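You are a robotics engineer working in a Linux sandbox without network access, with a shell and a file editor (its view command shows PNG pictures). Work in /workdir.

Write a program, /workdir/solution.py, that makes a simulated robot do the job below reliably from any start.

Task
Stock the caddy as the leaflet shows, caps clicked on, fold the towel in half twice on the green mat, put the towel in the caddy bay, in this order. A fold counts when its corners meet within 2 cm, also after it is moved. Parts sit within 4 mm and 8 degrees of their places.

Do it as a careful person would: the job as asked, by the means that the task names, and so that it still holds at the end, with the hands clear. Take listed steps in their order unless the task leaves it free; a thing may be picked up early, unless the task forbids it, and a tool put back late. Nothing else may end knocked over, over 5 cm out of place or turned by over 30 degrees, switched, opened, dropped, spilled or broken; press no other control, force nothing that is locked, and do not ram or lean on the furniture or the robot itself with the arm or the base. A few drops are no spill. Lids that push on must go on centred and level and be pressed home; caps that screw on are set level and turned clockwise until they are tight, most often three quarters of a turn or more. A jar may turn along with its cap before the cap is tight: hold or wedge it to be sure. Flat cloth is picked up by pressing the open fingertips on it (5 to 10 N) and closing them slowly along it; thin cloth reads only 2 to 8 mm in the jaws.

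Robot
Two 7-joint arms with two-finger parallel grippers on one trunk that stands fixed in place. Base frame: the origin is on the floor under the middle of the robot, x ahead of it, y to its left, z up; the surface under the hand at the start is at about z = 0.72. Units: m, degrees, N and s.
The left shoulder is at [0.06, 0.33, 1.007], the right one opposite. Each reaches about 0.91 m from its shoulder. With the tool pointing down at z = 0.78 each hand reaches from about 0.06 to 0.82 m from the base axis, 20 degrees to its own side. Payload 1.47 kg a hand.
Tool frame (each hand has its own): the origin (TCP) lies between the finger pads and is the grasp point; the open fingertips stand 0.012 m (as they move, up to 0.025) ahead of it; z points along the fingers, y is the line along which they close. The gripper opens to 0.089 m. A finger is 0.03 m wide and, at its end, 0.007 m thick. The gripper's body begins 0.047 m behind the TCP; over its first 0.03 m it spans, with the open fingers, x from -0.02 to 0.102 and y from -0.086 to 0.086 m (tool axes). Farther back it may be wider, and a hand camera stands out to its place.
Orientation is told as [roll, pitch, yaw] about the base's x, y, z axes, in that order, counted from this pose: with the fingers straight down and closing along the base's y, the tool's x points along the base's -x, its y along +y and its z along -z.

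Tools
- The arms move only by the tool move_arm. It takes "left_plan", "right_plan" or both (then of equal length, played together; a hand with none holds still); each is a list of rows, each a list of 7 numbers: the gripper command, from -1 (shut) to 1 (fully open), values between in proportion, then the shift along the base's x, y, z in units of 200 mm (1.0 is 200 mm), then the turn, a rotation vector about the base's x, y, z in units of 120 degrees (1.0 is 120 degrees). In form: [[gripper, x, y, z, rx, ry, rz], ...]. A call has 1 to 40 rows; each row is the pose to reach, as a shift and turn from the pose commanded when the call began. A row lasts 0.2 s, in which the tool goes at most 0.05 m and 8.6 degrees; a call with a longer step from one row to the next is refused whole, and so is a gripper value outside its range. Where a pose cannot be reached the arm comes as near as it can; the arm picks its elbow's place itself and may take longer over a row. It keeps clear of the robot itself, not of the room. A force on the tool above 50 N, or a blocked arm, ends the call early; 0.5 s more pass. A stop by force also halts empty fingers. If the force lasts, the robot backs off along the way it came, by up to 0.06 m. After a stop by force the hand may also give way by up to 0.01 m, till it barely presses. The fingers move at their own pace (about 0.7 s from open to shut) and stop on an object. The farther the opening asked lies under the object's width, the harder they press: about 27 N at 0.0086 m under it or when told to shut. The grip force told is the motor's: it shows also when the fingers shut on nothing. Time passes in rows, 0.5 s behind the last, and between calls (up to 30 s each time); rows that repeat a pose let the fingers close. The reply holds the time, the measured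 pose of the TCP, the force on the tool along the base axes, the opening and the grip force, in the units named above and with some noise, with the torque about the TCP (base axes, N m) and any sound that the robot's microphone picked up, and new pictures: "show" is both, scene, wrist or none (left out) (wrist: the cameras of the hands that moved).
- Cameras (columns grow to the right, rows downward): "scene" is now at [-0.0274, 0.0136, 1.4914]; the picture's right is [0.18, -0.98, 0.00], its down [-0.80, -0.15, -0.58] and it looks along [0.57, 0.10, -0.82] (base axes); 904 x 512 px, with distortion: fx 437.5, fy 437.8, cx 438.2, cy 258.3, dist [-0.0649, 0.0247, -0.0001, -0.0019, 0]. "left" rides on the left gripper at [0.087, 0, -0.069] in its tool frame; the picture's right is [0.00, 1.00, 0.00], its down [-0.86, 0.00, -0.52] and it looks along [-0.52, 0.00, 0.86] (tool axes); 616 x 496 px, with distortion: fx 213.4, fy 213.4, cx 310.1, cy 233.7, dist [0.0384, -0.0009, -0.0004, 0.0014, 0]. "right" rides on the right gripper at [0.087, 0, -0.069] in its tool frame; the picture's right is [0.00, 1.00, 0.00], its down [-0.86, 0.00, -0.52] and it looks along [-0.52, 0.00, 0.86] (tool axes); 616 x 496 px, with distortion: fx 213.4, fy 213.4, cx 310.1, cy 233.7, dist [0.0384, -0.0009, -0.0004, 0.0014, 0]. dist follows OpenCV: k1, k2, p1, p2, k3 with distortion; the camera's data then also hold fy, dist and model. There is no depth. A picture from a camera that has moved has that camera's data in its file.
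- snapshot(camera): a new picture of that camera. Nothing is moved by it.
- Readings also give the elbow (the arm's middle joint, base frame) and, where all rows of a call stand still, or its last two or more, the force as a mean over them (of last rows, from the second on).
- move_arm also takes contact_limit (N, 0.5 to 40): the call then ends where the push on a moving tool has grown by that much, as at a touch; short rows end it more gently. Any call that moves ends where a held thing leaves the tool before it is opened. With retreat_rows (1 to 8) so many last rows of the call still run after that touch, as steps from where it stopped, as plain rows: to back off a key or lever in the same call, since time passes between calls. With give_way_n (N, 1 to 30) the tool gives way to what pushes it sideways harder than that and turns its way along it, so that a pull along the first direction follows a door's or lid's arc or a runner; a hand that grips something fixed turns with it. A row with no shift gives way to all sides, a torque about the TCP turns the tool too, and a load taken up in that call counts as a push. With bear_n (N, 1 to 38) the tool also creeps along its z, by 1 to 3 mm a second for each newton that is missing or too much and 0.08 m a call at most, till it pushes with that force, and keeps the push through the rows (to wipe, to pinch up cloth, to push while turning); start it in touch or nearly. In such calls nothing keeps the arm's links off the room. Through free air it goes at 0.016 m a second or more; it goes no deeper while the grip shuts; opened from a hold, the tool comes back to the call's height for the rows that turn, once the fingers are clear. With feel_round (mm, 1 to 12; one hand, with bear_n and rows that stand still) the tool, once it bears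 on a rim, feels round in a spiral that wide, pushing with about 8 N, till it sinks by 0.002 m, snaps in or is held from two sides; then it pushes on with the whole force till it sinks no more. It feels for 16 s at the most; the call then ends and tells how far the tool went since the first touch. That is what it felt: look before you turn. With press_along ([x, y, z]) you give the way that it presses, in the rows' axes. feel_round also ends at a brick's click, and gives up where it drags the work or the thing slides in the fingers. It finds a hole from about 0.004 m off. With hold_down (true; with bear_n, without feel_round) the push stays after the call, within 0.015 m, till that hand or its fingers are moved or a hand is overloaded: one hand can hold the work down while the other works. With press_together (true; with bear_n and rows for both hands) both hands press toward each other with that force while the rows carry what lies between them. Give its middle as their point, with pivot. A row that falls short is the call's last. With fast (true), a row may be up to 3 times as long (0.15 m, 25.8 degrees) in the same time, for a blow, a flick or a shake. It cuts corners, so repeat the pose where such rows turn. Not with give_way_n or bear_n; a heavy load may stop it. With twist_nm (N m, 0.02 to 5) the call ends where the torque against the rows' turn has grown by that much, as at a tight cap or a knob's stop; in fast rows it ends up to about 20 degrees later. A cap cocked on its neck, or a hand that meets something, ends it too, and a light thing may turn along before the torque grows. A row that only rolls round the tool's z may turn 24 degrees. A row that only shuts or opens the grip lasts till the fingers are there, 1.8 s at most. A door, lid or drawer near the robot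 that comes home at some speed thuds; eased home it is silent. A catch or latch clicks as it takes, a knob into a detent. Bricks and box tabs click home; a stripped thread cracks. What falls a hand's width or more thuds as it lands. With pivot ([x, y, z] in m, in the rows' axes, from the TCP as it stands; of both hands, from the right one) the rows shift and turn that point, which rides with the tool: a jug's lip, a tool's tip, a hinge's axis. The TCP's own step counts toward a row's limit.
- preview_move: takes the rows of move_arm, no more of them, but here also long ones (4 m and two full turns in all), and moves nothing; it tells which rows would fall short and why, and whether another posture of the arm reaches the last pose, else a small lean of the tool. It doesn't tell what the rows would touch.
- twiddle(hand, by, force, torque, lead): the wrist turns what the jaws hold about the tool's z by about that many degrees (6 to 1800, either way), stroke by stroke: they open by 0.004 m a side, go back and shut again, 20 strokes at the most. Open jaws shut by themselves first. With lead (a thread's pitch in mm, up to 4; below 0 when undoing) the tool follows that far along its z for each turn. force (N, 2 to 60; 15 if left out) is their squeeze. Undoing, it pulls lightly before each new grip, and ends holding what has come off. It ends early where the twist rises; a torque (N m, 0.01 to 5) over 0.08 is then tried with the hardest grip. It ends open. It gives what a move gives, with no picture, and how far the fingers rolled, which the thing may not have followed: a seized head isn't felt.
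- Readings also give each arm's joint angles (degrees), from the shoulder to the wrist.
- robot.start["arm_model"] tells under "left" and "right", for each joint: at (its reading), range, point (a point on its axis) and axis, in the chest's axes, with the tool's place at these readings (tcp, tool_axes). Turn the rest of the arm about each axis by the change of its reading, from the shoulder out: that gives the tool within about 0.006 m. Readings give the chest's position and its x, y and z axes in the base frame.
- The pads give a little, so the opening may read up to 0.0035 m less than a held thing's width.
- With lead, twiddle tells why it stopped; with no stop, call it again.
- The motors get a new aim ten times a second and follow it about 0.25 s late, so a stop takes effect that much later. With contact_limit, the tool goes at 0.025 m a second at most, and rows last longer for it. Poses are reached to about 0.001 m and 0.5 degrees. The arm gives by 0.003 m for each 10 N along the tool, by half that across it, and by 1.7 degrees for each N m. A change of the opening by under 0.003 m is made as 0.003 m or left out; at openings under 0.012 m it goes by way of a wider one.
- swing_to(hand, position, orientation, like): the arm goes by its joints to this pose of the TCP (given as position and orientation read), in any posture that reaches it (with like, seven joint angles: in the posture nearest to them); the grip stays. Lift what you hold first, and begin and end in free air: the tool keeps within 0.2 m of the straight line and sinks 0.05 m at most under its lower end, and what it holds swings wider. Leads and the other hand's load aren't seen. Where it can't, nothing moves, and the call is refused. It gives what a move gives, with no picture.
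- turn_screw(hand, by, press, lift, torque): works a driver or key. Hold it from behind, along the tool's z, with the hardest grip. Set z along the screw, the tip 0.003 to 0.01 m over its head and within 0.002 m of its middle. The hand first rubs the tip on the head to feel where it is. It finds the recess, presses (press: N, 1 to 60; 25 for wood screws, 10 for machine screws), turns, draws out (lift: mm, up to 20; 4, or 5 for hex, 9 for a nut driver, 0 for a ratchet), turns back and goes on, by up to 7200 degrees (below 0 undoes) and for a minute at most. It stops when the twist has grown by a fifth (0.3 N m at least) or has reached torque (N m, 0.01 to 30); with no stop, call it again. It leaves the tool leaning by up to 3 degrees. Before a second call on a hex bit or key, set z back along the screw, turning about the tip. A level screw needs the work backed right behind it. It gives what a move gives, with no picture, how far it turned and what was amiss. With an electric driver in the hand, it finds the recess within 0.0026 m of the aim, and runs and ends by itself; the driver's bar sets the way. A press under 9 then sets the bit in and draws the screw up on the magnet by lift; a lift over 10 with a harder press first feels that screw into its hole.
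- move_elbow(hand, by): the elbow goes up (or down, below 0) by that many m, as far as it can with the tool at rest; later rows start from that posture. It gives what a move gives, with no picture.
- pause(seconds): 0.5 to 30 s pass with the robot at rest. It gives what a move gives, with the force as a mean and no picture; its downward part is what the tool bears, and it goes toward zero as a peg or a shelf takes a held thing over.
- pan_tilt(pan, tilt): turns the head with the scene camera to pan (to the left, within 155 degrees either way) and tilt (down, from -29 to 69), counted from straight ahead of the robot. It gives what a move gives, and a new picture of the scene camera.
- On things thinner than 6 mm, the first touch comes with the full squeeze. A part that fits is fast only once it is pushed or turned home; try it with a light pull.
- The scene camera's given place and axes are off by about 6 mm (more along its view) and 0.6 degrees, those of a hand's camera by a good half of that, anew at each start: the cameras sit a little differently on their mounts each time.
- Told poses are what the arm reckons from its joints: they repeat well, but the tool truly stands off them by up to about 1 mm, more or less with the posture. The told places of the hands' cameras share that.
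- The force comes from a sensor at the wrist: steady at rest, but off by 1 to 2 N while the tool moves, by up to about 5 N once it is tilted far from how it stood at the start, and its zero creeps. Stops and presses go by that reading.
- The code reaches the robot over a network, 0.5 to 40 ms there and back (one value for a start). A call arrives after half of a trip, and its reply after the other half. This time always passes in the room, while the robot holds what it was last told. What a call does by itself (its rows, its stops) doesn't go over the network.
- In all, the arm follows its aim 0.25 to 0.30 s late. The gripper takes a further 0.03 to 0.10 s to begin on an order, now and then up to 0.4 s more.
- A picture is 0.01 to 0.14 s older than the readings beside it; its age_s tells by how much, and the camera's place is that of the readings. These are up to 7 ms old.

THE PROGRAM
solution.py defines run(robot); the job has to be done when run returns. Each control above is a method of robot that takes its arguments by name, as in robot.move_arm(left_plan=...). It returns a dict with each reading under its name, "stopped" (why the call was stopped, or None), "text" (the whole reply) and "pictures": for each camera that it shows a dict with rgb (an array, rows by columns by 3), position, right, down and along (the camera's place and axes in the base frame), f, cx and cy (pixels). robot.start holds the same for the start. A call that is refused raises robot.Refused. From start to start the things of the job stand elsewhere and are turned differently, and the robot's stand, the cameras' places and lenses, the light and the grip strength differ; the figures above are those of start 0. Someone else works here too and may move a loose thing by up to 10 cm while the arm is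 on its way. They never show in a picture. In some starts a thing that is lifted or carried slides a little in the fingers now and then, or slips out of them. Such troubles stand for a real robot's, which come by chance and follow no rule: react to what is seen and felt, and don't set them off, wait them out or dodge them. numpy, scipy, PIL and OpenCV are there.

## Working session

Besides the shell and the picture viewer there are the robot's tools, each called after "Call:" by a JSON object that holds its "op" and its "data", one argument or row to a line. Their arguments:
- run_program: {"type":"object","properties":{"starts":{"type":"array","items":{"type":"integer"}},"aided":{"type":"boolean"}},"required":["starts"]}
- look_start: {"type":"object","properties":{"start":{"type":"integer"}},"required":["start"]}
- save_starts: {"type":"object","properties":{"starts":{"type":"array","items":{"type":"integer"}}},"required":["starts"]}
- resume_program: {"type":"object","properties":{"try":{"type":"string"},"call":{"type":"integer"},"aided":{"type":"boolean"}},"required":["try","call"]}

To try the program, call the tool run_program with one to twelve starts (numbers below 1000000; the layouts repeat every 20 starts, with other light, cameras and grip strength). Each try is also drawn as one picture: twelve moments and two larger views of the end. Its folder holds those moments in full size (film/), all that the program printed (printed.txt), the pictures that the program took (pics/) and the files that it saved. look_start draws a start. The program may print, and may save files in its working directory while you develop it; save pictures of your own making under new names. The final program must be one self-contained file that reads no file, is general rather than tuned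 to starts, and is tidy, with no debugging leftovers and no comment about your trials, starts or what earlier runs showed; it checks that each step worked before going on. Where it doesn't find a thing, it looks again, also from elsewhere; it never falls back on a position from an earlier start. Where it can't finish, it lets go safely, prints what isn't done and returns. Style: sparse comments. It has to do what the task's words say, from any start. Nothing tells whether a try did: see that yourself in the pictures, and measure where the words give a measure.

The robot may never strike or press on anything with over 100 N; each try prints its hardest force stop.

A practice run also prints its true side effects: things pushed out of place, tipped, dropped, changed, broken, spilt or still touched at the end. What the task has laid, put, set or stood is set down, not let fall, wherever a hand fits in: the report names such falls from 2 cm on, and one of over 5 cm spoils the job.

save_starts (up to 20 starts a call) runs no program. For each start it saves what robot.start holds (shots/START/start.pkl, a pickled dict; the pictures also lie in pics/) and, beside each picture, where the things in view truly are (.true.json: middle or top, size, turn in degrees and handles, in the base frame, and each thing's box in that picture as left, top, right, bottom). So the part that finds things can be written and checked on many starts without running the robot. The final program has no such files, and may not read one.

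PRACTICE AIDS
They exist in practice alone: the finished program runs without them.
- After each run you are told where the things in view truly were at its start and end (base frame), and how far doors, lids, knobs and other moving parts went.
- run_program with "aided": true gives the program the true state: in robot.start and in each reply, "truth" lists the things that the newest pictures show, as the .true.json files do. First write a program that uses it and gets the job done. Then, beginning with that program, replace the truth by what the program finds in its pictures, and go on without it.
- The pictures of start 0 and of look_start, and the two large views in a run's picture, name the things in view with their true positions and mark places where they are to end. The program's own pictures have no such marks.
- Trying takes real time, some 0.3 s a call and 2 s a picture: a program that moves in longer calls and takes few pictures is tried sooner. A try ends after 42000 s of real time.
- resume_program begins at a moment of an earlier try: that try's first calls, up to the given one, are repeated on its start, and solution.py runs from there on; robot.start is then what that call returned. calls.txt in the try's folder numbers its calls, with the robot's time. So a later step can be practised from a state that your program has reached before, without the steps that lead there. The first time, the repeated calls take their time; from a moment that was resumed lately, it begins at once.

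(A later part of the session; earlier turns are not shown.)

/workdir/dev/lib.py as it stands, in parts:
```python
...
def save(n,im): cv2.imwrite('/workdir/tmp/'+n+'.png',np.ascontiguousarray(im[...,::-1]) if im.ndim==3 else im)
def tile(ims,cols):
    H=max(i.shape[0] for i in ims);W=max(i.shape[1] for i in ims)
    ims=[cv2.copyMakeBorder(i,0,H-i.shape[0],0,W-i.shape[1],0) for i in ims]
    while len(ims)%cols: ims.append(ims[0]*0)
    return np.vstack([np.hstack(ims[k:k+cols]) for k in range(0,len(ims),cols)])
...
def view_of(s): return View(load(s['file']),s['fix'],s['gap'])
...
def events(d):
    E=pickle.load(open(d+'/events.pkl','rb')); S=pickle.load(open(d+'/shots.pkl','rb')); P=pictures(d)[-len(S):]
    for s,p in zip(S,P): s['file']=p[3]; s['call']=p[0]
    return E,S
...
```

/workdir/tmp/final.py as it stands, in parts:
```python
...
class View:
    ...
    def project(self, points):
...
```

```bash
cd /workdir; ls -la --time-style=full-iso runs/056_start380/film.png runs/056_start397/film.png runs/056_start394/film.png runs/056_start380/log.txt runs/056_start391/log.txt; for s in 382 384 386 390 395; do echo "== $s"; awk '/^STEP.*strip/{p=1} p{print} /^STEP.*spoilt/{exit}' runs/056_start$s/log.txt | grep -v "press\|M round" | cut -c1-215; done
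```

```text
-rw-r--r-- 1 agent agent 1443707 1970-01-01 00:00:00.000000000 +0000 runs/056_start380/film.png
-rw-r--r-- 1 agent agent   10593 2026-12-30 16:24:18.733106643 +0000 runs/056_start380/log.txt
-rw-r--r-- 1 agent agent   33515 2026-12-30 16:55:19.705882743 +0000 runs/056_start391/log.txt
-rw-r--r-- 1 agent agent  926216 1970-01-01 00:00:00.000000000 +0000 runs/056_start394/film.png
-rw-r--r-- 1 agent agent 1442874 1970-01-01 00:00:00.000000000 +0000 runs/056_start397/film.png
== 382
STEP 599.9 strip
   true [[0.498, 0.15, 0.728], [0.55, 0.437, 0.729], [0.523, 0.47, 0.719], [0.518, 0.177, 0.723]] open 0.53 top 0.745 DIST [34, 44, 262, 292, 293, 321]
   quad [[0.378, 0.465], [0.331, 0.175], [0.504, 0.152], [0.553, 0.464]] sides [0.294 0.174 0.316 0.175] skew 0.028 gaps [0.001 0.022 0.007 0.023] filled 0.975
   EVEN 606.7 seen [35, -3] -28 true [[32, -28], [-15, -30]] z [-3, 1, 7, 6]
   EVEN 619.4 seen [7, -11] -9 true [[6, -3], [-7, -12]] z [4, 1, 3, 2]
   EVEN 630.7 seen [5, 8] 8 true [[2, 3], [6, 1]] z [4, 2, 3, 4]
   EVEN 642.1 seen [4, 7] 0 true [[1, -2], [8, 0]] z [2, 2, 1, 3]
  M shut 656.5 o 0.0008 from tip [[-299, -106, 1], [-4, -112, 1], [-6, -113, 0]] K1 in 312 goal err  {'grip': 27.8}
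  M shut 666.1 o 0.0021 from tip [[-295, -126, 1], [-1, -132, 1], [-2, -133, 0]] K1 in 312 goal err  {'grip': 27.7}
  M drawn 668.3 o 0.0021 from tip [[-303, -119, 1], [-7, -130, -4], [-11, -132, -4]] K1 in 282 goal err  {'lack': 0.04}
  M shut 678.1 o 0.0029 from tip [[-280, -20, 2], [15, -30, 8], [12, -33, 0]] K1 in 282 goal err  {'grip': 27.9}
  M pulled 682.1 o 0.0029 from tip [[-270, -19, -47], [10, -30, 13], [12, -32, 4]] K1 in 143 goal err  {'depth': 0.022}
  M upright 684.5 o 0.0029 from tip [[-156, -19, -119], [-8, -30, 15], [0, -32, 14]] K1 in 143 goal err [-2, -2] {'axis': 76.933, 'lack': 0.005}
  M lean 686.9 o 0.0029 from tip [[-61, -32, -78], [-15, -29, 7], [-9, -32, 11]] K1 in 143 goal err  {}
  M down 689.2 max 26 plies [[5, 1], [7, 6], [12, 3]] z [1, 3, 18, 24] K1-tip [-24, -35, -15] 0.0029
  M free 692.5 max 13 plies [[5, 0], [2, 4], [9, 1]] z [1, 3, 6, 10] K1-tip [6, -47, -88] 0.0135
STEP 696.5 packet
   true [[0.551, 0.319, 0.723], [0.552, 0.328, 0.732], [0.548, 0.322, 0.728], [0.552, 0.324, 0.725]] open 0.26 top 0.744 DIST [5, 5, 7, 8, 8, 13]
   quad [[0.406, 0.473], [0.377, 0.362], [0.547, 0.319], [0.588, 0.472]] sides [0.115 0.175 0.158 0.182] skew 0.029 gaps [0.003 0.01  0.006 0.004] filled 1.052
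STEP 696.5 spoilt
== 384
STEP 545.9 strip
   true [[0.563, 0.209, 0.729], [0.602, 0.499, 0.724], [0.573, 0.519, 0.722], [0.565, 0.226, 0.737]] open 0.53 top 0.737 DIST [19, 35, 276, 293, 293, 310]
   quad [[0.431, 0.518], [0.388, 0.228], [0.564, 0.208], [0.604, 0.504]] sides [0.293 0.178 0.299 0.174] skew 0.013 gaps [0.001 0.012 0.003 0.011] filled 1.018
   EVEN 553.3 seen [32, -3] -18 true [[32, -16], [0, -17]] z [0, 15, 2, 7]
   EVEN 565.8 seen [10, 8] -26 true [[10, -4], [7, -10]] z [5, 14, 2, 7]
   EVEN 577.5 seen [2, 11] 11 true [[-7, 19], [15, 17]] z [5, 9, 5, 7]
   EVEN 588.9 seen [2, 2] 0 true [[-7, 12], [9, 8]] z [8, 12, 2, 6]
  M shut 604.7 o 0.0015 from tip [[-301, -105, 11], [-11, -113, 7], [1, -106, 1]] K1 in 303 goal err  {'grip': 28.8}
  M shut 615.1 o 0.0025 from tip [[-297, -126, 11], [-8, -134, 7], [4, -126, 1]] K1 in 303 goal err  {'grip': 28.2}
  M drawn 617.1 o 0.0021 from tip [[-306, -119, 10], [-13, -134, 2], [-2, -126, -5]] K1 in 277 goal err  {'lack': 0.034}
  M shut 628.3 o 0.0029 from tip [[-286, -20, 11], [7, -34, 8], [18, -26, 0]] K1 in 276 goal err  {'grip': 27.6}
  M pulled 633.2 o 0.0029 from tip [[-273, -38, -39], [10, -32, 7], [19, -22, 11]] K1 in 131 goal err  {'depth': 0.017}
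  M upright 636.3 o 0.0029 from tip [[-154, -38, -114], [-6, -33, 5], [2, -27, 17]] K1 in 131 goal err [-13, 1] {'axis': 82.411, 'lack': 0.011}
  M pulled 639.6 o 0.0029 from tip [[-273, -41, -39], [10, -32, 10], [20, -21, 13]] K1 in 119 goal err  {'depth': 0.017}
  M upright 642.1 o 0.0029 from tip [[-155, -34, -114], [-6, -33, 5], [2, -27, 17]] K1 in 119 goal err [-14, -1] {'axis': 83.427, 'lack': 0.001}
  M lean 644.7 o 0.0029 from tip [[-59, -30, -72], [-11, -32, -1], [-8, -27, 14]] K1 in 119 goal err  {}
  M down 647.0 max 28 plies [[-8, 4], [-5, 6], [-5, 9]] z [1, 9, 10, 27] K1-tip [-8, -37, -15] 0.0029
  M free 650.5 max 15 plies [[-8, 3], [-6, 3], [-7, 5]] z [1, 6, 7, 13] K1-tip [22, -48, -89] 0.0137
STEP 655.7 packet
   true [[0.642, 0.392, 0.723], [0.636, 0.386, 0.735], [0.638, 0.386, 0.729], [0.638, 0.384, 0.728]] open 0.25 top 0.746 DIST [2, 6, 8, 9, 10, 15]
   quad [[0.486, 0.514], [0.465, 0.412], [0.636, 0.384], [0.665, 0.528]] sides [0.104 0.173 0.146 0.179] skew 0.032 gaps [0.001 0.007 0.003 0.001] filled 1.073
STEP 655.7 spoilt
== 386
STEP 533.4 strip
   true [[0.6, 0.076, 0.739], [0.628, 0.367, 0.718], [0.622, 0.369, 0.719], [0.611, 0.082, 0.751]] open 0.51 top 0.751 DIST [6, 17, 287, 289, 293, 295]
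   quad [[0.454, 0.367], [0.446, 0.077], [0.619, 0.071], [0.626, 0.367]] sides [0.29  0.173 0.297 0.171] skew 0.002 gaps [0.003 0.008 0.008 0.01 ] filled 1.033
   EVEN 540.8 seen [6, -3] -9 true [[6, -2], [-11, -6]] z [-3, 29, -4, 17]
   EVEN 553.2 seen [5, 7] 2 true [[3, 5], [5, 4]] z [0, 10, -4, 7]
  M shut 568.4 o 0.0026 from tip [[-291, -106, 9], [2, -110, -1], [8, -112, -5]] K1 in 288 goal err  {'grip': 27.9}
  M drawn 569.8 o 0.0026 from tip [[-293, -107, 8], [-1, -108, -11], [3, -111, -16]] K1 in 272 goal err  {'lack': 0.019}
  M shut 581.4 o 0.0029 from tip [[-277, -29, 9], [17, -31, 4], [20, -32, 1]] K1 in 272 goal err  {'grip': 27.9}
  M pulled 585.4 o 0.0029 from tip [[-269, -24, -41], [13, -31, 11], [18, -32, 9]] K1 in 126 goal err  {'depth': 0.022}
  M upright 588.0 o 0.0029 from tip [[-154, -24, -112], [-6, -31, 15], [-3, -32, 21]] K1 in 126 goal err [-9, -2] {'axis': 86.391, 'lack': 0.007}
  M pulled 591.3 o 0.0029 from tip [[-269, -26, -41], [12, -31, 13], [19, -33, 9]] K1 in 119 goal err  {'depth': 0.022}
  M upright 593.9 o 0.0029 from tip [[-153, -32, -112], [-6, -31, 15], [-3, -32, 21]] K1 in 119 goal err [-9, -1] {'axis': 86.491, 'lack': 0.001}
  M lean 596.1 o 0.0029 from tip [[-62, -31, -71], [-14, -30, 9], [-15, -32, 16]] K1 in 119 goal err  {}
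  M down 598.4 max 23 plies [[-3, 5], [0, 6], [-2, 4]] z [5, 10, 20, 28] K1-tip [-16, -36, -11] 0.0029
  M free 601.8 max 11 plies [[-3, 5], [-4, 6], [-6, 3]] z [2, 8, 9, 11] K1-tip [15, -44, -88] 0.0134
STEP 606.5 packet
   true [[0.659, 0.242, 0.724], [0.656, 0.236, 0.733], [0.653, 0.238, 0.731], [0.654, 0.239, 0.73]] open 0.25 top 0.734 DIST [2, 4, 5, 8, 10, 11]
   quad [[0.49, 0.366], [0.48, 0.249], [0.654, 0.238], [0.664, 0.373]] sides [0.118 0.174 0.135 0.175] skew 0.013 gaps [0.001 0.007 0.003 0.001] filled 1.087
STEP 606.5 spoilt
== 390
STEP 545.0 strip
   true [[0.605, 0.22, 0.725], [0.626, 0.514, 0.72], [0.628, 0.512, 0.722], [0.605, 0.215, 0.727]] open 0.51 top 0.733 DIST [3, 5, 293, 295, 298, 300]
   quad [[0.459, 0.511], [0.436, 0.228], [0.609, 0.216], [0.625, 0.505]] sides [0.283 0.174 0.289 0.166] skew 0.004 gaps [0.001 0.009 0.005 0.004] filled 1.030
   EVEN 552.7 seen [-3, -3] 0 true [[-2, 2], [0, 5]] z [0, 5, -2, 3]
   EVEN 564.7 seen [6, 8] 0 true [[3, 2], [7, 4]] z [0, 8, -2, 4]
  M shut 578.5 o 0.0023 from tip [[-292, -106, 7], [6, -109, -1], [8, -112, -3]] K1 in 292 goal err  {'grip': 28.5}
  M drawn 580.1 o 0.0023 from tip [[-293, -106, 4], [2, -108, -11], [3, -111, -14]] K1 in 274 goal err  {'lack': 0.021}
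  M shut 591.1 o 0.0029 from tip [[-277, -30, 5], [19, -29, 5], [20, -32, -2]] K1 in 274 goal err  {'grip': 27.0}
  M pulled 595.2 o 0.0029 from tip [[-266, -46, -44], [17, -25, 14], [20, -29, 12]] K1 in 124 goal err  {'depth': 0.019}
  M upright 597.5 o 0.0029 from tip [[-148, -46, -119], [-3, -30, 14], [-2, -33, 14]] K1 in 124 goal err [-8, -3] {'axis': 88.456, 'lack': 0.007}
  M pulled 600.8 o 0.0029 from tip [[-263, -48, -44], [17, -25, 15], [21, -28, 12]] K1 in 114 goal err  {'depth': 0.019}
  M upright 603.0 o 0.0029 from tip [[-147, -36, -119], [-3, -29, 14], [-1, -33, 15]] K1 in 114 goal err [-7, -3] {'axis': 89.29, 'lack': -0.003}
  M lean 605.2 o 0.0029 from tip [[-62, -32, -77], [-11, -30, 9], [-11, -34, 11]] K1 in 114 goal err  {}
  M down 607.4 max 21 plies [[-1, 2], [3, 4], [3, 0]] z [3, 4, 22, 24] K1-tip [-17, -34, -13] 0.0029
  M free 610.7 max 9 plies [[-1, 1], [-4, 6], [-3, 0]] z [2, 4, 7, 7] K1-tip [13, -43, -88] 0.0137
STEP 615.1 packet
   true [[0.673, 0.397, 0.724], [0.673, 0.394, 0.729], [0.667, 0.393, 0.729], [0.672, 0.396, 0.726]] open 0.24 top 0.74 DIST [2, 4, 6, 6, 7, 9]
   quad [[0.506, 0.499], [0.5, 0.403], [0.675, 0.39], [0.675, 0.514]] sides [0.096 0.176 0.124 0.17 ] skew 0.006 gaps [0.001 0.004 0.008 0.001] filled 1.079
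STEP 615.1 spoilt
== 395
STEP 466.0 strip
   true [[0.517, 0.522, 0.718], [0.512, 0.228, 0.723], [0.488, 0.25, 0.723], [0.517, 0.517, 0.719]] open 0.49 top 0.739 DIST [5, 33, 269, 274, 289, 294]
   quad [[0.35, 0.525], [0.35, 0.232], [0.51, 0.232], [0.525, 0.517]] sides [0.293 0.16  0.286 0.175] skew 0.001 gaps [0.006 0.003 0.004 0.012] filled 1.026
   EVEN 472.8 seen [-3, 11] -1 true [[0, -5], [-25, 21]] z [-4, 1, -3, 1]
   EVEN 484.6 seen [-11, 2] -2 true [[2, -3], [-16, 15]] z [-3, 1, -3, 1]
   EVEN 496.1 seen [12, 2] -2 true [[11, -2], [-14, 15]] z [-2, 1, -3, 1]
   EVEN 507.2 seen [7, 2] -3 true [[6, -1], [-15, 14]] z [-1, 1, -3, 1]
  M shut 523.8 o 0.0023 from tip [[-282, -116, 0], [10, -106, -2], [8, -112, -4]] K1 in 271 goal err  {'grip': 27.4}
  M drawn 525.2 o 0.0023 from tip [[-289, -114, -1], [3, -108, -9], [0, -114, -11]] K1 in 271 goal err  {'lack': 0.016}
  M shut 534.6 o 0.0027 from tip [[-277, -37, 0], [16, -31, 4], [15, -35, -2]] K1 in 271 goal err  {'grip': 27.7}
  M pulled 538.6 o 0.0027 from tip [[-267, -40, -44], [13, -30, 10], [14, -35, 5]] K1 in 135 goal err  {'depth': 0.025}
  M upright 541.0 o 0.0027 from tip [[-154, -40, -113], [-3, -31, 14], [3, -35, 15]] K1 in 135 goal err [-9, -3] {'axis': 87.282, 'lack': 0.017}
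  M pulled 544.3 o 0.0027 from tip [[-264, -43, -44], [14, -30, 12], [15, -34, 7]] K1 in 117 goal err  {'depth': 0.025}
  M upright 546.9 o 0.0027 from tip [[-152, -42, -112], [-4, -31, 15], [2, -35, 15]] K1 in 117 goal err [-7, -4] {'axis': 88.206, 'lack': -0.002}
  M lean 549.1 o 0.0027 from tip [[-57, -38, -73], [-11, -33, 10], [-7, -37, 13]] K1 in 117 goal err  {}
  M down 551.4 max 23 plies [[2, -6], [7, 1], [8, -2]] z [1, 5, 20, 23] K1-tip [-21, -33, -15] 0.0027
  M free 554.8 max 15 plies [[2, -7], [-1, 4], [5, 0]] z [1, 4, 13, 13] K1-tip [9, -41, -89] 0.0137
STEP 558.8 packet
   true [[0.551, 0.394, 0.735], [0.562, 0.397, 0.726], [0.555, 0.395, 0.723], [0.555, 0.4, 0.735]] open 0.24 top 0.757 DIST [7, 8, 12, 13, 13, 15]
   quad [[0.389, 0.555], [0.387, 0.402], [0.559, 0.392], [0.567, 0.501]] sides [0.153 0.172 0.11  0.186] skew 0.030 gaps [0.016 0.009 0.006 0.001] filled 1.022
STEP 558.8 spoilt
```

```bash
cd /workdir; cat dev/t66.py; cat dev/lib.py
```

```text
exec(open('/workdir/dev/lib.py').read())
run,tags,starts=sys.argv[1],sys.argv[2].split(','),sys.argv[3:]
ims=[]
for s in starts:
    E,S=events(f'/workdir/runs/{run}_start{s}')
    for tag in tags:
        tag,_,off=tag.partition('-')
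        es=[e for e in E if e['tag']==tag]
        if not es: ims.append(np.zeros((240,300,3),np.uint8)); continue
        e=es[-1]; sh=S[e['shot']-int(off or 0)]; v=view_of(sh)
        if sh['camera']=='scene':
            c=v.project(np.array(e['towel']['centre'] if 'centre' in e['towel'] else e['towel']['middle'])); x,y=int(c[0]),int(c[1])
            im=cv2.resize(cv2.copyMakeBorder(v.rgb,100,100,100,100,0)[y+100-72:y+100+72,x+100-90:x+100+90],(300,240),interpolation=cv2.INTER_CUBIC)
        else: im=cv2.resize(v.rgb,(300,240),interpolation=cv2.INTER_AREA)
        cv2.putText(im,f'{s} {tag}',(2,12),0,.45,(255,255,255),1); ims.append(im)
save('a',tile(ims,len(tags)))
import glob,pickle,json,sys,os,time,re
for _f in sorted(glob.glob('/workdir/src/[0-8]*.py')): exec(compile(open(_f).read(),_f,'exec'))
def save(n,im): cv2.imwrite('/workdir/tmp/'+n+'.png',np.ascontiguousarray(im[...,::-1]) if im.ndim==3 else im)
def tile(ims,cols):
    H=max(i.shape[0] for i in ims);W=max(i.shape[1] for i in ims)
    ims=[cv2.copyMakeBorder(i,0,H-i.shape[0],0,W-i.shape[1],0) for i in ims]
    while len(ims)%cols: ims.append(ims[0]*0)
    return np.vstack([np.hstack(ims[k:k+cols]) for k in range(0,len(ims),cols)])
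def load(path):
    p=json.load(open(path[:-4]+'.json')); p['rgb']=cv2.imread(path)[...,::-1].copy(); return p
def runs(prefix): return sorted(glob.glob(f'/workdir/runs/{prefix}_start*'),key=lambda d:int(d.split('start')[-1]))
NAMES={'air duster can':'can','wipes pot':'pot','blue spray bottle':'blue bottle','green spray bottle':'green bottle','swab tube':'swab tube','keyboard brush':'brush','label remover bottle':'remover','blue spray cap':'blue cap','green spray cap':'green cap','red spray cap':'red cap','teal pot lid':'lid'}
def shots(d):
    S=pickle.load(open(d+'/shots.pkl','rb')); P=[f for f in sorted(glob.glob(d+'/pics/*.png')) if not os.path.basename(f).startswith('000_')]
    for s,f in zip(S,P): s['file']=f; s['T']={NAMES.get(n,n):t for n,t in s['truth'].items()}
    return S
def view_of(s): return View(load(s['file']),s['fix'],s['gap'])
def pictures(d):
    """(call, time, camera, file) of each snapshot of a run"""
    calls=[l.split() for l in open(d+'/calls.txt') if l[0].isdigit()]
    fs=sorted((f for f in glob.glob(d+'/pics/*.png') if not os.path.basename(f).startswith('000_')),key=lambda f:int(os.path.basename(f).split('_')[0]))
    snaps=[c for c in calls if c[3]=='snapshot'][-len(fs):]
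    return [(int(c[0]),float(c[1]),f.split('_')[-1][:-4],f) for c,f in zip(snaps,fs)]
def events(d):
    E=pickle.load(open(d+'/events.pkl','rb')); S=pickle.load(open(d+'/shots.pkl','rb')); P=pictures(d)[-len(S):]
    for s,p in zip(S,P): s['file']=p[3]; s['call']=p[0]
    return E,S
def ortho(s,c,half,cell,z=MAT+.003,ax=0,text='',dots=True):
    v=view_of(s); c=np.array(c[:2]); g=lifted(c+level_grid((0,0),half,cell,0)[...,:2]@turn2(ax).T,z)[::-1,::-1]
    im=v.sample(v.rgb,g).copy(); t=s['truth'].get('towel')
    def px(q):
        u=(v.on_level(v.project(q),z)[:2]-c)@turn2(ax); return int((half-u[1])/cell),int((half-u[0])/cell)
    if t and dots:
        for q,col in zip(np.array(t['own_corners']),[(255,0,0),(0,0,255),(255,0,255),(0,0,0)]): cv2.circle(im,px(q),2,col,-1)
    cv2.putText(im,text,(2,12),0,.42,(255,255,255),1); ortho.px=px
    return im
```

```bash
cd /workdir; for s in 382 383 385 391 394 397; do echo "== $s"; awk '/^STEP.*packet/{p=1} p{print} /^STEP.*(spoilt|loose)/{p=0}' runs/056_start$s/log.txt | grep -v "press\|^STEP.*spoilt" | cut -c1-190 | head -48; done
```

```text
== 382
STEP 696.5 packet
   true [[0.551, 0.319, 0.723], [0.552, 0.328, 0.732], [0.548, 0.322, 0.728], [0.552, 0.324, 0.725]] open 0.26 top 0.744 DIST [5, 5, 7, 8, 8, 13]
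   quad [[0.406, 0.473], [0.377, 0.362], [0.547, 0.319], [0.588, 0.472]] sides [0.115 0.175 0.158 0.182] skew 0.029 gaps [0.003 0.01  0.006 0.004] filled 1.052
STEP 1001.2 packet
   true [[0.536, 0.336, 0.738], [0.541, 0.335, 0.743], [0.535, 0.355, 0.755], [0.546, 0.333, 0.724]] open 0.23 top 0.756 DIST [7, 17, 20, 24, 26, 40]
   quad [[0.401, 0.474], [0.382, 0.347], [0.545, 0.334], [0.56, 0.472]] sides [0.128 0.164 0.139 0.158] skew 0.017 gaps [0.005 0.006 0.005 0.001] filled 1.091
   SQUARE 1006.1 plies [[2, 10], [1, 5], [20, 14]] z [2, 16, 21, 33] max 40 seen top [29, 5] corner [-3, 0] lowest [-6, -1]
   SQUARE 1015.8 plies [[-1, 6], [-1, 4], [6, 8]] z [1, 12, 15, 30] max 31 seen top [17, -2] corner [-5, -2] lowest [-6, -1]
   SQUARE 1024.2 plies [[-2, 5], [-2, 3], [-3, 6]] z [1, 11, 14, 28] max 28 seen top [13, -2] corner [-5, -2] lowest [-6, -1]
  M round 1029.8 o 0.0499 from tip [[-126, -73, 10], [-127, -75, 13], [-127, -72, 27]] K1 in 129 goal err  {}
  M shut 1038.6 o 0.0065 from tip [[-126, -72, 10], [-127, -74, 13], [-115, -75, 28]] K1 in 129 goal err  {'grip': 8.5}
  M hanging 1042.4 max 50 plies [[-15, 5], [-31, -5], [-50, -3]] z [29, 28, 26, 35] K1-tip [15, -48, -141] 0.0036
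  M flat 1050.1 max 47 plies [[0, 7], [-2, -1], [-46, 6]] z [10, 1, 1, 1] K1-tip [136, -50, -15] 0.0036
  M overbay 1055.9 max 29 plies [[4, 7], [2, 0], [-18, -11]] z [17, 6, 4, 4] K1-tip [105, -57, -58] 0.0036
  M laid 1057.7 max 28 plies [[2, 7], [2, 0], [-16, -14]] z [19, 6, 4, 4] K1-tip [124, -54, -3] 0.0036
  M released 1061.1 max 29 plies [[3, 5], [0, -1], [-22, -9]] z [15, 4, 4, 4] K1-tip [84, -66, -93] 0.0135
STEP 1065.6 packet
   true [[0.677, -0.07, 0.726], [0.683, -0.072, 0.726], [0.698, -0.097, 0.726], [0.679, -0.071, 0.739]] open 0.21 top 0.784 DIST [6, 13, 14, 29, 34, 35]
   quad [[0.544, -0.098], [0.585, -0.234], [0.712, -0.223], [0.681, -0.072]] sides [0.142 0.128 0.154 0.139] skew 0.021 gaps [0.016 0.004 0.001 0.004] filled 1.048
== 383
STEP 534.5 packet
   true [[0.553, 0.332, 0.726], [0.551, 0.33, 0.731], [0.554, 0.332, 0.73], [0.559, 0.328, 0.725]] open 0.25 top 0.755 DIST [4, 4, 6, 7, 8, 10]
   quad [[0.414, 0.501], [0.384, 0.354], [0.556, 0.326], [0.584, 0.452]] sides [0.15  0.174 0.129 0.176] skew 0.003 gaps [0.008 0.006 0.002 0.001] filled 1.064
   SQUARE 538.1 plies [[3, 7], [0, 8], [3, 6]] z [3, 4, 9, 8] max 10 seen top [3, 5] corner [-2, 1] lowest [-2, 2]
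  M round 545.1 o 0.0497 from tip [[-120, -78, 3], [-123, -76, 8], [-120, -79, 7]] K1 in 133 goal err  {}
  M shut 555.0 o 0.0103 from tip [[-120, -78, 2], [-123, -75, 9], [-117, -77, 7]] K1 in 133 goal err  {'grip': 26.0}
  M round 560.3 o 0.0497 from tip [[-124, -58, 3], [-127, -55, 9], [-121, -57, 7]] K1 in 133 goal err  {}
  M shut 565.1 o 0.0108 from tip [[-124, -58, 3], [-127, -55, 9], [-121, -57, 7]] K1 in 133 goal err  {'grip': 26.0}
  M round 570.6 o 0.0497 from tip [[-116, -98, 3], [-119, -95, 9], [-114, -97, 7]] K1 in 133 goal err  {}
  M shut 580.0 o 0.0108 from tip [[-116, -98, 2], [-119, -95, 9], [-114, -97, 7]] K1 in 133 goal err  {'grip': 26.2}
  M hanging 583.8 max 60 plies [[-20, 3], [-59, -6], [-56, -8]] z [45, 35, 37, 40] K1-tip [53, -74, -125] 0.0041
  M flat 592.0 max 34 plies [[9, 16], [9, 33], [0, 23]] z [1, 1, 1, 1] K1-tip [123, -97, -24] 0.0041
  M overbay 598.1 max 44 plies [[8, 12], [5, 43], [-8, 29]] z [4, 4, 4, 4] K1-tip [88, -103, -71] 0.0041
  M laid 599.9 max 44 plies [[6, 11], [-1, 44], [-13, 28]] z [4, 4, 4, 4] K1-tip [110, -100, -18] 0.0041
  M released 603.2 max 43 plies [[7, 9], [5, 42], [-9, 30]] z [4, 4, 4, 4] K1-tip [89, -113, -103] 0.0139
STEP 608.2 packet
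   true [[0.735, -0.077, 0.726], [0.702, -0.077, 0.726], [0.714, -0.092, 0.726], [0.744, -0.085, 0.726]] open 0.26 top 0.764 DIST [12, 19, 26, 31, 33, 43]
   quad [[0.737, -0.081], [0.577, -0.047], [0.538, -0.201], [0.691, -0.225]] sides [0.164 0.159 0.155 0.151] skew 0.020 gaps [0.007 0.003 0.015 0.001] filled 1.022
   BAY 613.1 plies [[-7, -9], [-5, -42], [9, -30]] z [4, 4, 4, 4] max 43 seen top [2, 1] corner [-6, 2] lowest 
DONE 618.0
   true [[0.735, -0.077, 0.726], [0.702, -0.077, 0.726], [0.714, -0.092, 0.726], [0.744, -0.085, 0.726]] open 0.26 top 0.764 DIST [12, 19, 26, 31, 33, 43]
== 385
STEP 589.4 packet
   true [[0.608, 0.338, 0.724], [0.605, 0.342, 0.728], [0.601, 0.336, 0.726], [0.607, 0.341, 0.726]] open 0.25 top 0.753 DIST [3, 4, 6, 7, 8, 8]
   quad [[0.445, 0.474], [0.43, 0.351], [0.6, 0.338], [0.619, 0.471]] sides [0.123 0.17  0.134 0.174] skew 0.018 gaps [0.    0.006 0.001 0.   ] filled 1.076
   SQUARE 594.4 plies [[3, 1], [-3, 7], [4, 3]] z [2, 4, 4, 6] max 8 seen top [4, 3] corner [-5, 0] lowest [-2, -1]
  M round 599.9 o 0.0497 from tip [[-115, -87, 3], [-121, -82, 3], [-114, -85, 5]] K1 in 124 goal err  {}
  M shut 609.1 o 0.0103 from tip [[-115, -87, 3], [-121, -82, 3], [-113, -85, 5]] K1 in 124 goal err  {'grip': 25.9}
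  M round 614.5 o 0.0504 from tip [[-118, -67, 2], [-124, -62, 3], [-115, -64, 5]] K1 in 124 goal err  {}
  M shut 623.9 o 0.0108 from tip [[-118, -67, 3], [-124, -62, 3], [-115, -64, 5]] K1 in 124 goal err  {'grip': 27.1}
  M round 629.5 o 0.0497 from tip [[-113, -107, 3], [-118, -102, 3], [-109, -104, 5]] K1 in 124 goal err  {}
  M shut 648.1 o 0.0071 from tip [[-113, -107, 3], [-118, -102, 3], [-109, -104, 5]] K1 in 124 goal err  {'grip': 20.8}
  M hanging 651.9 max 45 plies [[-10, -23], [-32, -31], [-27, -29]] z [24, 24, 25, 41] K1-tip [35, -30, -146] 0.0071
  M flat 659.9 max 113 plies [[-1, -43], [-9, -92], [-32, -109]] z [5, 13, 1, 11] K1-tip [142, 21, -20] 0.0069
  M overbay 666.7 max 120 plies [[-7, -58], [-15, -71], [-63, -102]] z [9, 23, 4, 4] K1-tip [120, 2, -66] 0.0071
  M laid 668.5 max 118 plies [[-9, -59], [-15, -70], [-59, -102]] z [8, 27, 4, 7] K1-tip [140, 1, -14] 0.0071
  M released 672.8 max 117 plies [[-12, -54], [-18, -68], [-63, -98]] z [9, 27, 4, 6] K1-tip [135, -20, -99] 0.0145
STEP 677.0 packet
   true [[0.701, -0.025, 0.731], [0.8, -0.087, 0.728], [0.769, -0.042, 0.726], [0.755, -0.036, 0.749]] open 0.22 top 0.78 DIST [28, 55, 58, 70, 71, 117]
   quad [[0.809, -0.057], [0.677, -0.025], [0.623, -0.189], [0.765, -0.204]] sides [0.136 0.173 0.142 0.153] skew 0.030 gaps [0.032 0.023 0.017 0.012] filled 0.936
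== 391
STEP 596.9 packet
   true [[0.557, 0.278, 0.723], [0.554, 0.285, 0.732], [0.55, 0.284, 0.731], [0.556, 0.278, 0.724]] open 0.25 top 0.753 DIST [1, 4, 11, 11, 12, 12]
   quad [[0.401, 0.426], [0.381, 0.294], [0.552, 0.279], [0.579, 0.416]] sides [0.133 0.171 0.14  0.178] skew 0.021 gaps [0.001 0.004 0.001 0.001] filled 1.077
   SQUARE 602.0 plies [[0, 1], [5, 8], [6, 4]] z [1, 2, 9, 10] max 12 seen top [7, 3] corner [-3, 0] lowest [1, -2]
  M round 607.3 o 0.0496 from tip [[-126, -84, 1], [-121, -77, 8], [-119, -81, 9]] K1 in 134 goal err  {}
  M shut 612.0 o 0.0115 from tip [[-126, -84, 1], [-121, -77, 8], [-119, -81, 9]] K1 in 134 goal err  {'grip': 19.9}
  M round 617.1 o 0.0496 from tip [[-129, -64, 1], [-124, -57, 8], [-123, -61, 9]] K1 in 134 goal err  {}
  M shut 626.4 o 0.0112 from tip [[-129, -64, 1], [-124, -57, 8], [-123, -61, 9]] K1 in 134 goal err  {'grip': 19.5}
  M round 632.6 o 0.0506 from tip [[-122, -104, 1], [-118, -97, 8], [-116, -101, 9]] K1 in 134 goal err  {}
  M shut 636.7 o 0.0125 from tip [[-122, -104, 1], [-118, -97, 8], [-116, -101, 9]] K1 in 134 goal err  {'grip': 18.2}
  M hanging 640.6 max 80 plies [[-33, -65], [-42, -64], [-45, -26]] z [24, 1, 1, 32] K1-tip [49, -13, -146] 0.0115
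  M flat 648.6 max 195 plies [[56, 187], [31, 188], [-24, 33]] z [6, 1, 1, 10] K1-tip [140, -65, -19] 0.0099
  M overbay 654.3 max 205 plies [[104, 177], [104, 171], [-21, 37]] z [4, 1, 1, 4] K1-tip [106, -95, -71] 0.0109
  M laid 656.0 max 197 plies [[85, 178], [88, 170], [-18, 34]] z [4, 4, 1, 4] K1-tip [120, -92, -18] 0.0109
  M released 660.5 max 206 plies [[95, 183], [98, 175], [-9, 39]] z [4, 4, 1, 4] K1-tip [105, -114, -104] 0.0141
STEP 666.1 packet
   true [[0.749, -0.083, 0.726], [0.71, -0.091, 0.726], [0.577, 0.021, 0.723], [0.569, 0.018, 0.726]] open 0.32 top 0.772 DIST [9, 40, 174, 178, 201, 206]
   quad [[0.557, 0.023], [0.594, -0.195], [0.712, -0.23], [0.733, -0.03]] sides [0.221 0.123 0.201 0.183] skew 0.080 gaps [0.02  0.005 0.009 0.01 ] filled 1.007
STEP 1014.4 packet
   true [[0.552, 0.283, 0.725], [0.546, 0.292, 0.734], [0.542, 0.287, 0.735], [0.554, 0.289, 0.726]] open 0.25 top 0.756 DIST [6, 6, 12, 14, 15, 15]
   quad [[0.394, 0.422], [0.379, 0.3], [0.551, 0.284], [0.567, 0.419]] sides [0.123 0.173 0.136 0.173] skew 0.014 gaps [0.005 0.006 0.002 0.001] filled 1.075
   SQUARE 1018.6 plies [[6, -1], [3, 10], [8, 7]] z [3, 4, 13, 12] max 15 seen top [9, 7] corner [0, -2] lowest [-1, -1]
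  M round 1024.1 o 0.0496 from tip [[-118, -84, 3], [-121, -72, 12], [-116, -75, 11]] K1 in 129 goal err  {}
  M shut 1029.6 o 0.0134 from tip [[-118, -84, 3], [-121, -72, 12], [-116, -75, 12]] K1 in 129 goal err  {'grip': 19.4}
  M round 1036.3 o 0.0496 from tip [[-120, -64, 3], [-124, -52, 12], [-118, -55, 12]] K1 in 129 goal err  {}
  M shut 1041.0 o 0.0122 from tip [[-120, -64, 3], [-124, -52, 12], [-118, -55, 12]] K1 in 129 goal err  {'grip': 18.9}
  M round 1046.5 o 0.0499 from tip [[-116, -104, 3], [-119, -92, 12], [-114, -95, 12]] K1 in 129 goal err  {}
  M shut 1055.7 o 0.0128 from tip [[-116, -104, 3], [-119, -92, 12], [-114, -95, 11]] K1 in 129 goal err  {'grip': 18.1}
  M hanging 1059.7 max 40 plies [[-10, 11], [-36, -1], [-37, -2]] z [24, 28, 30, 40] K1-tip [33, -51, -146] 0.0122
  M flat 1067.7 max 60 plies [[-1, 31], [-20, 34], [-57, 9]] z [1, 8, 2, 7] K1-tip [133, -83, -24] 0.0115
  M overbay 1073.4 max 69 plies [[-2, 6], [-15, 12], [-69, 0]] z [6, 7, 4, 8] K1-tip [118, -84, -69] 0.0112
  M laid 1075.2 max 69 plies [[-3, 6], [-16, 9], [-69, -6]] z [9, 10, 4, 4] K1-tip [136, -81, -13] 0.0112
  M released 1078.8 max 86 plies [[-3, 5], [-15, 13], [-85, 9]] z [4, 5, 4, 8] K1-tip [77, -89, -104] 0.0134
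STEP 1083.7 packet
   true [[0.33, 0.605, 0.878], [0.329, 0.54, 0.887], [0.311, 0.566, 0.875], [0.315, 0.587, 0.873]] open 0.11 top 1.07 DIST [21, 24, 34, 43, 51, 66]
   quad [[0.598, -0.256], [0.586, -0.278], [0.608, -0.29], [0.619, -0.267]] sides [0.025 0.024 0.026 0.024] skew 0.000 gaps [0.005 0.003 0.001 0.001] filled 1.482
== 394
STEP 701.4 packet
   true [[0.611, 0.232, 0.723], [0.612, 0.238, 0.733], [0.603, 0.23, 0.732], [0.614, 0.238, 0.725]] open 0.25 top 0.754 DIST [7, 8, 12, 12, 12, 15]
   quad [[0.462, 0.383], [0.436, 0.261], [0.606, 0.231], [0.637, 0.373]] sides [0.124 0.172 0.145 0.175] skew 0.021 gaps [0.001 0.005 0.004 0.001] filled 1.061
   SQUARE 706.6 plies [[7, -2], [-4, 7], [6, 0]] z [1, 3, 10, 11] max 15 seen top [6, 2] corner [-6, 0] lowest [-4, -2]
  M round 712.8 o 0.0496 from tip [[-112, -88, 2], [-123, -78, 9], [-113, -86, 10]] K1 in 130 goal err  {}
  M shut 722.8 o 0.0108 from tip [[-112, -88, 2], [-123, -78, 9], [-113, -86, 10]] K1 in 130 goal err  {'grip': 21.9}
  M round 728.3 o 0.05 from tip [[-117, -68, 2], [-127, -58, 9], [-117, -66, 10]] K1 in 130 goal err  {}
  M shut 737.6 o 0.0101 from tip [[-117, -68, 2], [-127, -58, 9], [-115, -66, 10]] K1 in 130 goal err  {'grip': 20.5}
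  M round 743.3 o 0.05 from tip [[-108, -108, 2], [-118, -98, 9], [-106, -106, 10]] K1 in 130 goal err  {}
  M shut 752.5 o 0.0101 from tip [[-108, -108, 2], [-118, -98, 9], [-106, -106, 10]] K1 in 130 goal err  {'grip': 22.5}
  M hanging 756.3 max 71 plies [[-9, -28], [-57, -15], [-52, -46]] z [28, 9, 2, 38] K1-tip [23, -18, -142] 0.0097
  M flat 764.1 max 189 plies [[53, 141], [16, 157], [-63, -9]] z [13, 2, 1, 2] K1-tip [136, -15, -12] 0.0097
  M overbay 770.5 max 256 plies [[143, 185], [137, 216], [-57, 66]] z [12, 1, 2, 6] K1-tip [88, -105, -63] 0.0101
   !! 772.5 ['left hand out of reach, approached as far as the arm can: row 6 (row 6: the arm is stretched; short by 0.008 m and 1.0 degrees)'] [[43, 93, 13, 19, -43, 24, 70]]
  M laid 772.5 max 248 plies [[129, 179], [122, 216], [-54, 67]] z [12, -1, 2, 5] K1-tip [100, -110, -18] 0.0101
  M released 776.2 max 250 plies [[132, 179], [125, 216], [-51, 67]] z [12, -1, 1, 5] K1-tip [80, -135, -94] 0.0141
STEP 781.0 packet
   true [[0.803, -0.182, 0.734], [0.739, -0.236, 0.727], [0.581, -0.068, 0.723], [0.618, -0.059, 0.721]] open 0.32 top 0.774 DIST [38, 84, 214, 223, 231, 250]
   quad [[0.627, -0.071], [0.608, -0.201], [0.733, -0.348], [0.823, -0.208]] sides [0.132 0.193 0.166 0.24 ] skew 0.082 gaps [0.001 0.016 0.036 0.018] filled 0.965
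== 397
STEP 1040.9 packet
   true [[0.545, 0.18, 0.723], [0.545, 0.2, 0.746], [0.548, 0.182, 0.738], [0.541, 0.184, 0.726]] open 0.25 top 0.754 DIST [6, 14, 15, 20, 26, 30]
   quad [[0.388, 0.33], [0.37, 0.203], [0.552, 0.184], [0.56, 0.318]] sides [0.128 0.183 0.135 0.172] skew 0.003 gaps [0.001 0.006 0.007 0.   ] filled 1.011
   SQUARE 1044.7 plies [[4, 4], [2, -3], [20, 2]] z [1, 4, 16, 24] max 30 seen top [18, -1] corner [0, -1] lowest [-2, -3]
   SQUARE 1052.8 plies [[3, 4], [-7, -5], [7, 1]] z [1, 3, 7, 21] max 21 seen top [-9, -1] corner [-9, -3] lowest [-2, -3]
  M round 1058.2 o 0.0499 from tip [[-127, -75, 2], [-136, -84, 6], [-122, -79, 20]] K1 in 132 goal err  {}
  M shut 1063.6 o 0.0044 from tip [[-127, -75, 2], [-134, -84, 6], [-119, -80, 20]] K1 in 132 goal err  {'grip': 27.5}
  M hanging 1067.4 max 70 plies [[-27, 0], [-43, -25], [-66, -23]] z [37, 33, 28, 44] K1-tip [56, -39, -133] 0.0039
  M flat 1075.2 max 44 plies [[-9, 6], [-1, 8], [-18, 20]] z [36, 28, 4, 1] K1-tip [128, -77, 11] 0.0039
  M overbay 1080.8 max 35 plies [[-7, 6], [-16, -9], [-31, -12]] z [15, 14, 5, 4] K1-tip [94, -89, -60] 0.0039
  M laid 1082.8 max 39 plies [[-7, 5], [-15, -12], [-32, -14]] z [20, 16, 7, 4] K1-tip [111, -86, -2] 0.0039
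  M released 1086.1 max 38 plies [[-5, 4], [-12, -13], [-28, -16]] z [23, 16, 7, 4] K1-tip [95, -104, -81] 0.014
STEP 1092.2 packet
   true [[0.727, -0.179, 0.745], [0.744, -0.207, 0.726], [0.74, -0.191, 0.729], [0.723, -0.184, 0.738]] open 0.26 top 0.746 DIST [9, 17, 20, 24, 33, 38]
   quad [[0.759, -0.182], [0.56, -0.19], [0.565, -0.332], [0.728, -0.332]] sides [0.199 0.142 0.163 0.153] skew 0.025 gaps [0.009 0.003 0.007 0.002] filled 1.044
   BAY 1096.3 plies [[5, -4], [12, 13], [28, 16]] z [23, 16, 7, 4] max 38 seen top [2, -2] corner [3, 17] lowest 
DONE
END 1101.3
   true [[0.727, -0.179, 0.745], [0.744, -0.207, 0.726], [0.74, -0.191, 0.729], [0.723, -0.184, 0.738]] open 0.26 top 0.746 DIST [9, 17, 20, 24, 33, 38]
```

```bash
cd /workdir/dev; cat > t80.py <<'E'
exec(open('/workdir/dev/lib.py').read())
run,starts=sys.argv[1],sys.argv[2:]
ims=[]
for s in starts:
    E,S=events(f'/workdir/runs/{run}_start{s}')
    k=[i for i,e in enumerate(E) if e['tag']=='free'][0]
    st=[e for e in E[k:] if e['tag']=='step'][0]
    for e,off in ((E[k-1],0),(E[k],0),(st,0)):
        sh=S[e['shot']-off]; v=view_of(sh)
        if sh['camera']=='scene':
            c=v.project(np.array(e['towel']['centre'] if 'centre' in e['towel'] else e['towel']['middle'])); x,y=int(c[0]),int(c[1])
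            im=cv2.resize(cv2.copyMakeBorder(v.rgb,100,100,100,100,0)[y+100-60:y+100+60,x+100-75:x+100+75],(300,240),interpolation=cv2.INTER_CUBIC)
        else: im=cv2.resize(v.rgb,(300,240),interpolation=cv2.INTER_AREA)
        cv2.putText(im,f'{s} {e["tag"]}',(2,12),0,.45,(255,255,255),1); ims.append(im)
save('a',tile(ims,6))
E
python3 t80.py 056 382 384 386 390 395 383 385 391 394 397
```

```text
(no output)
```

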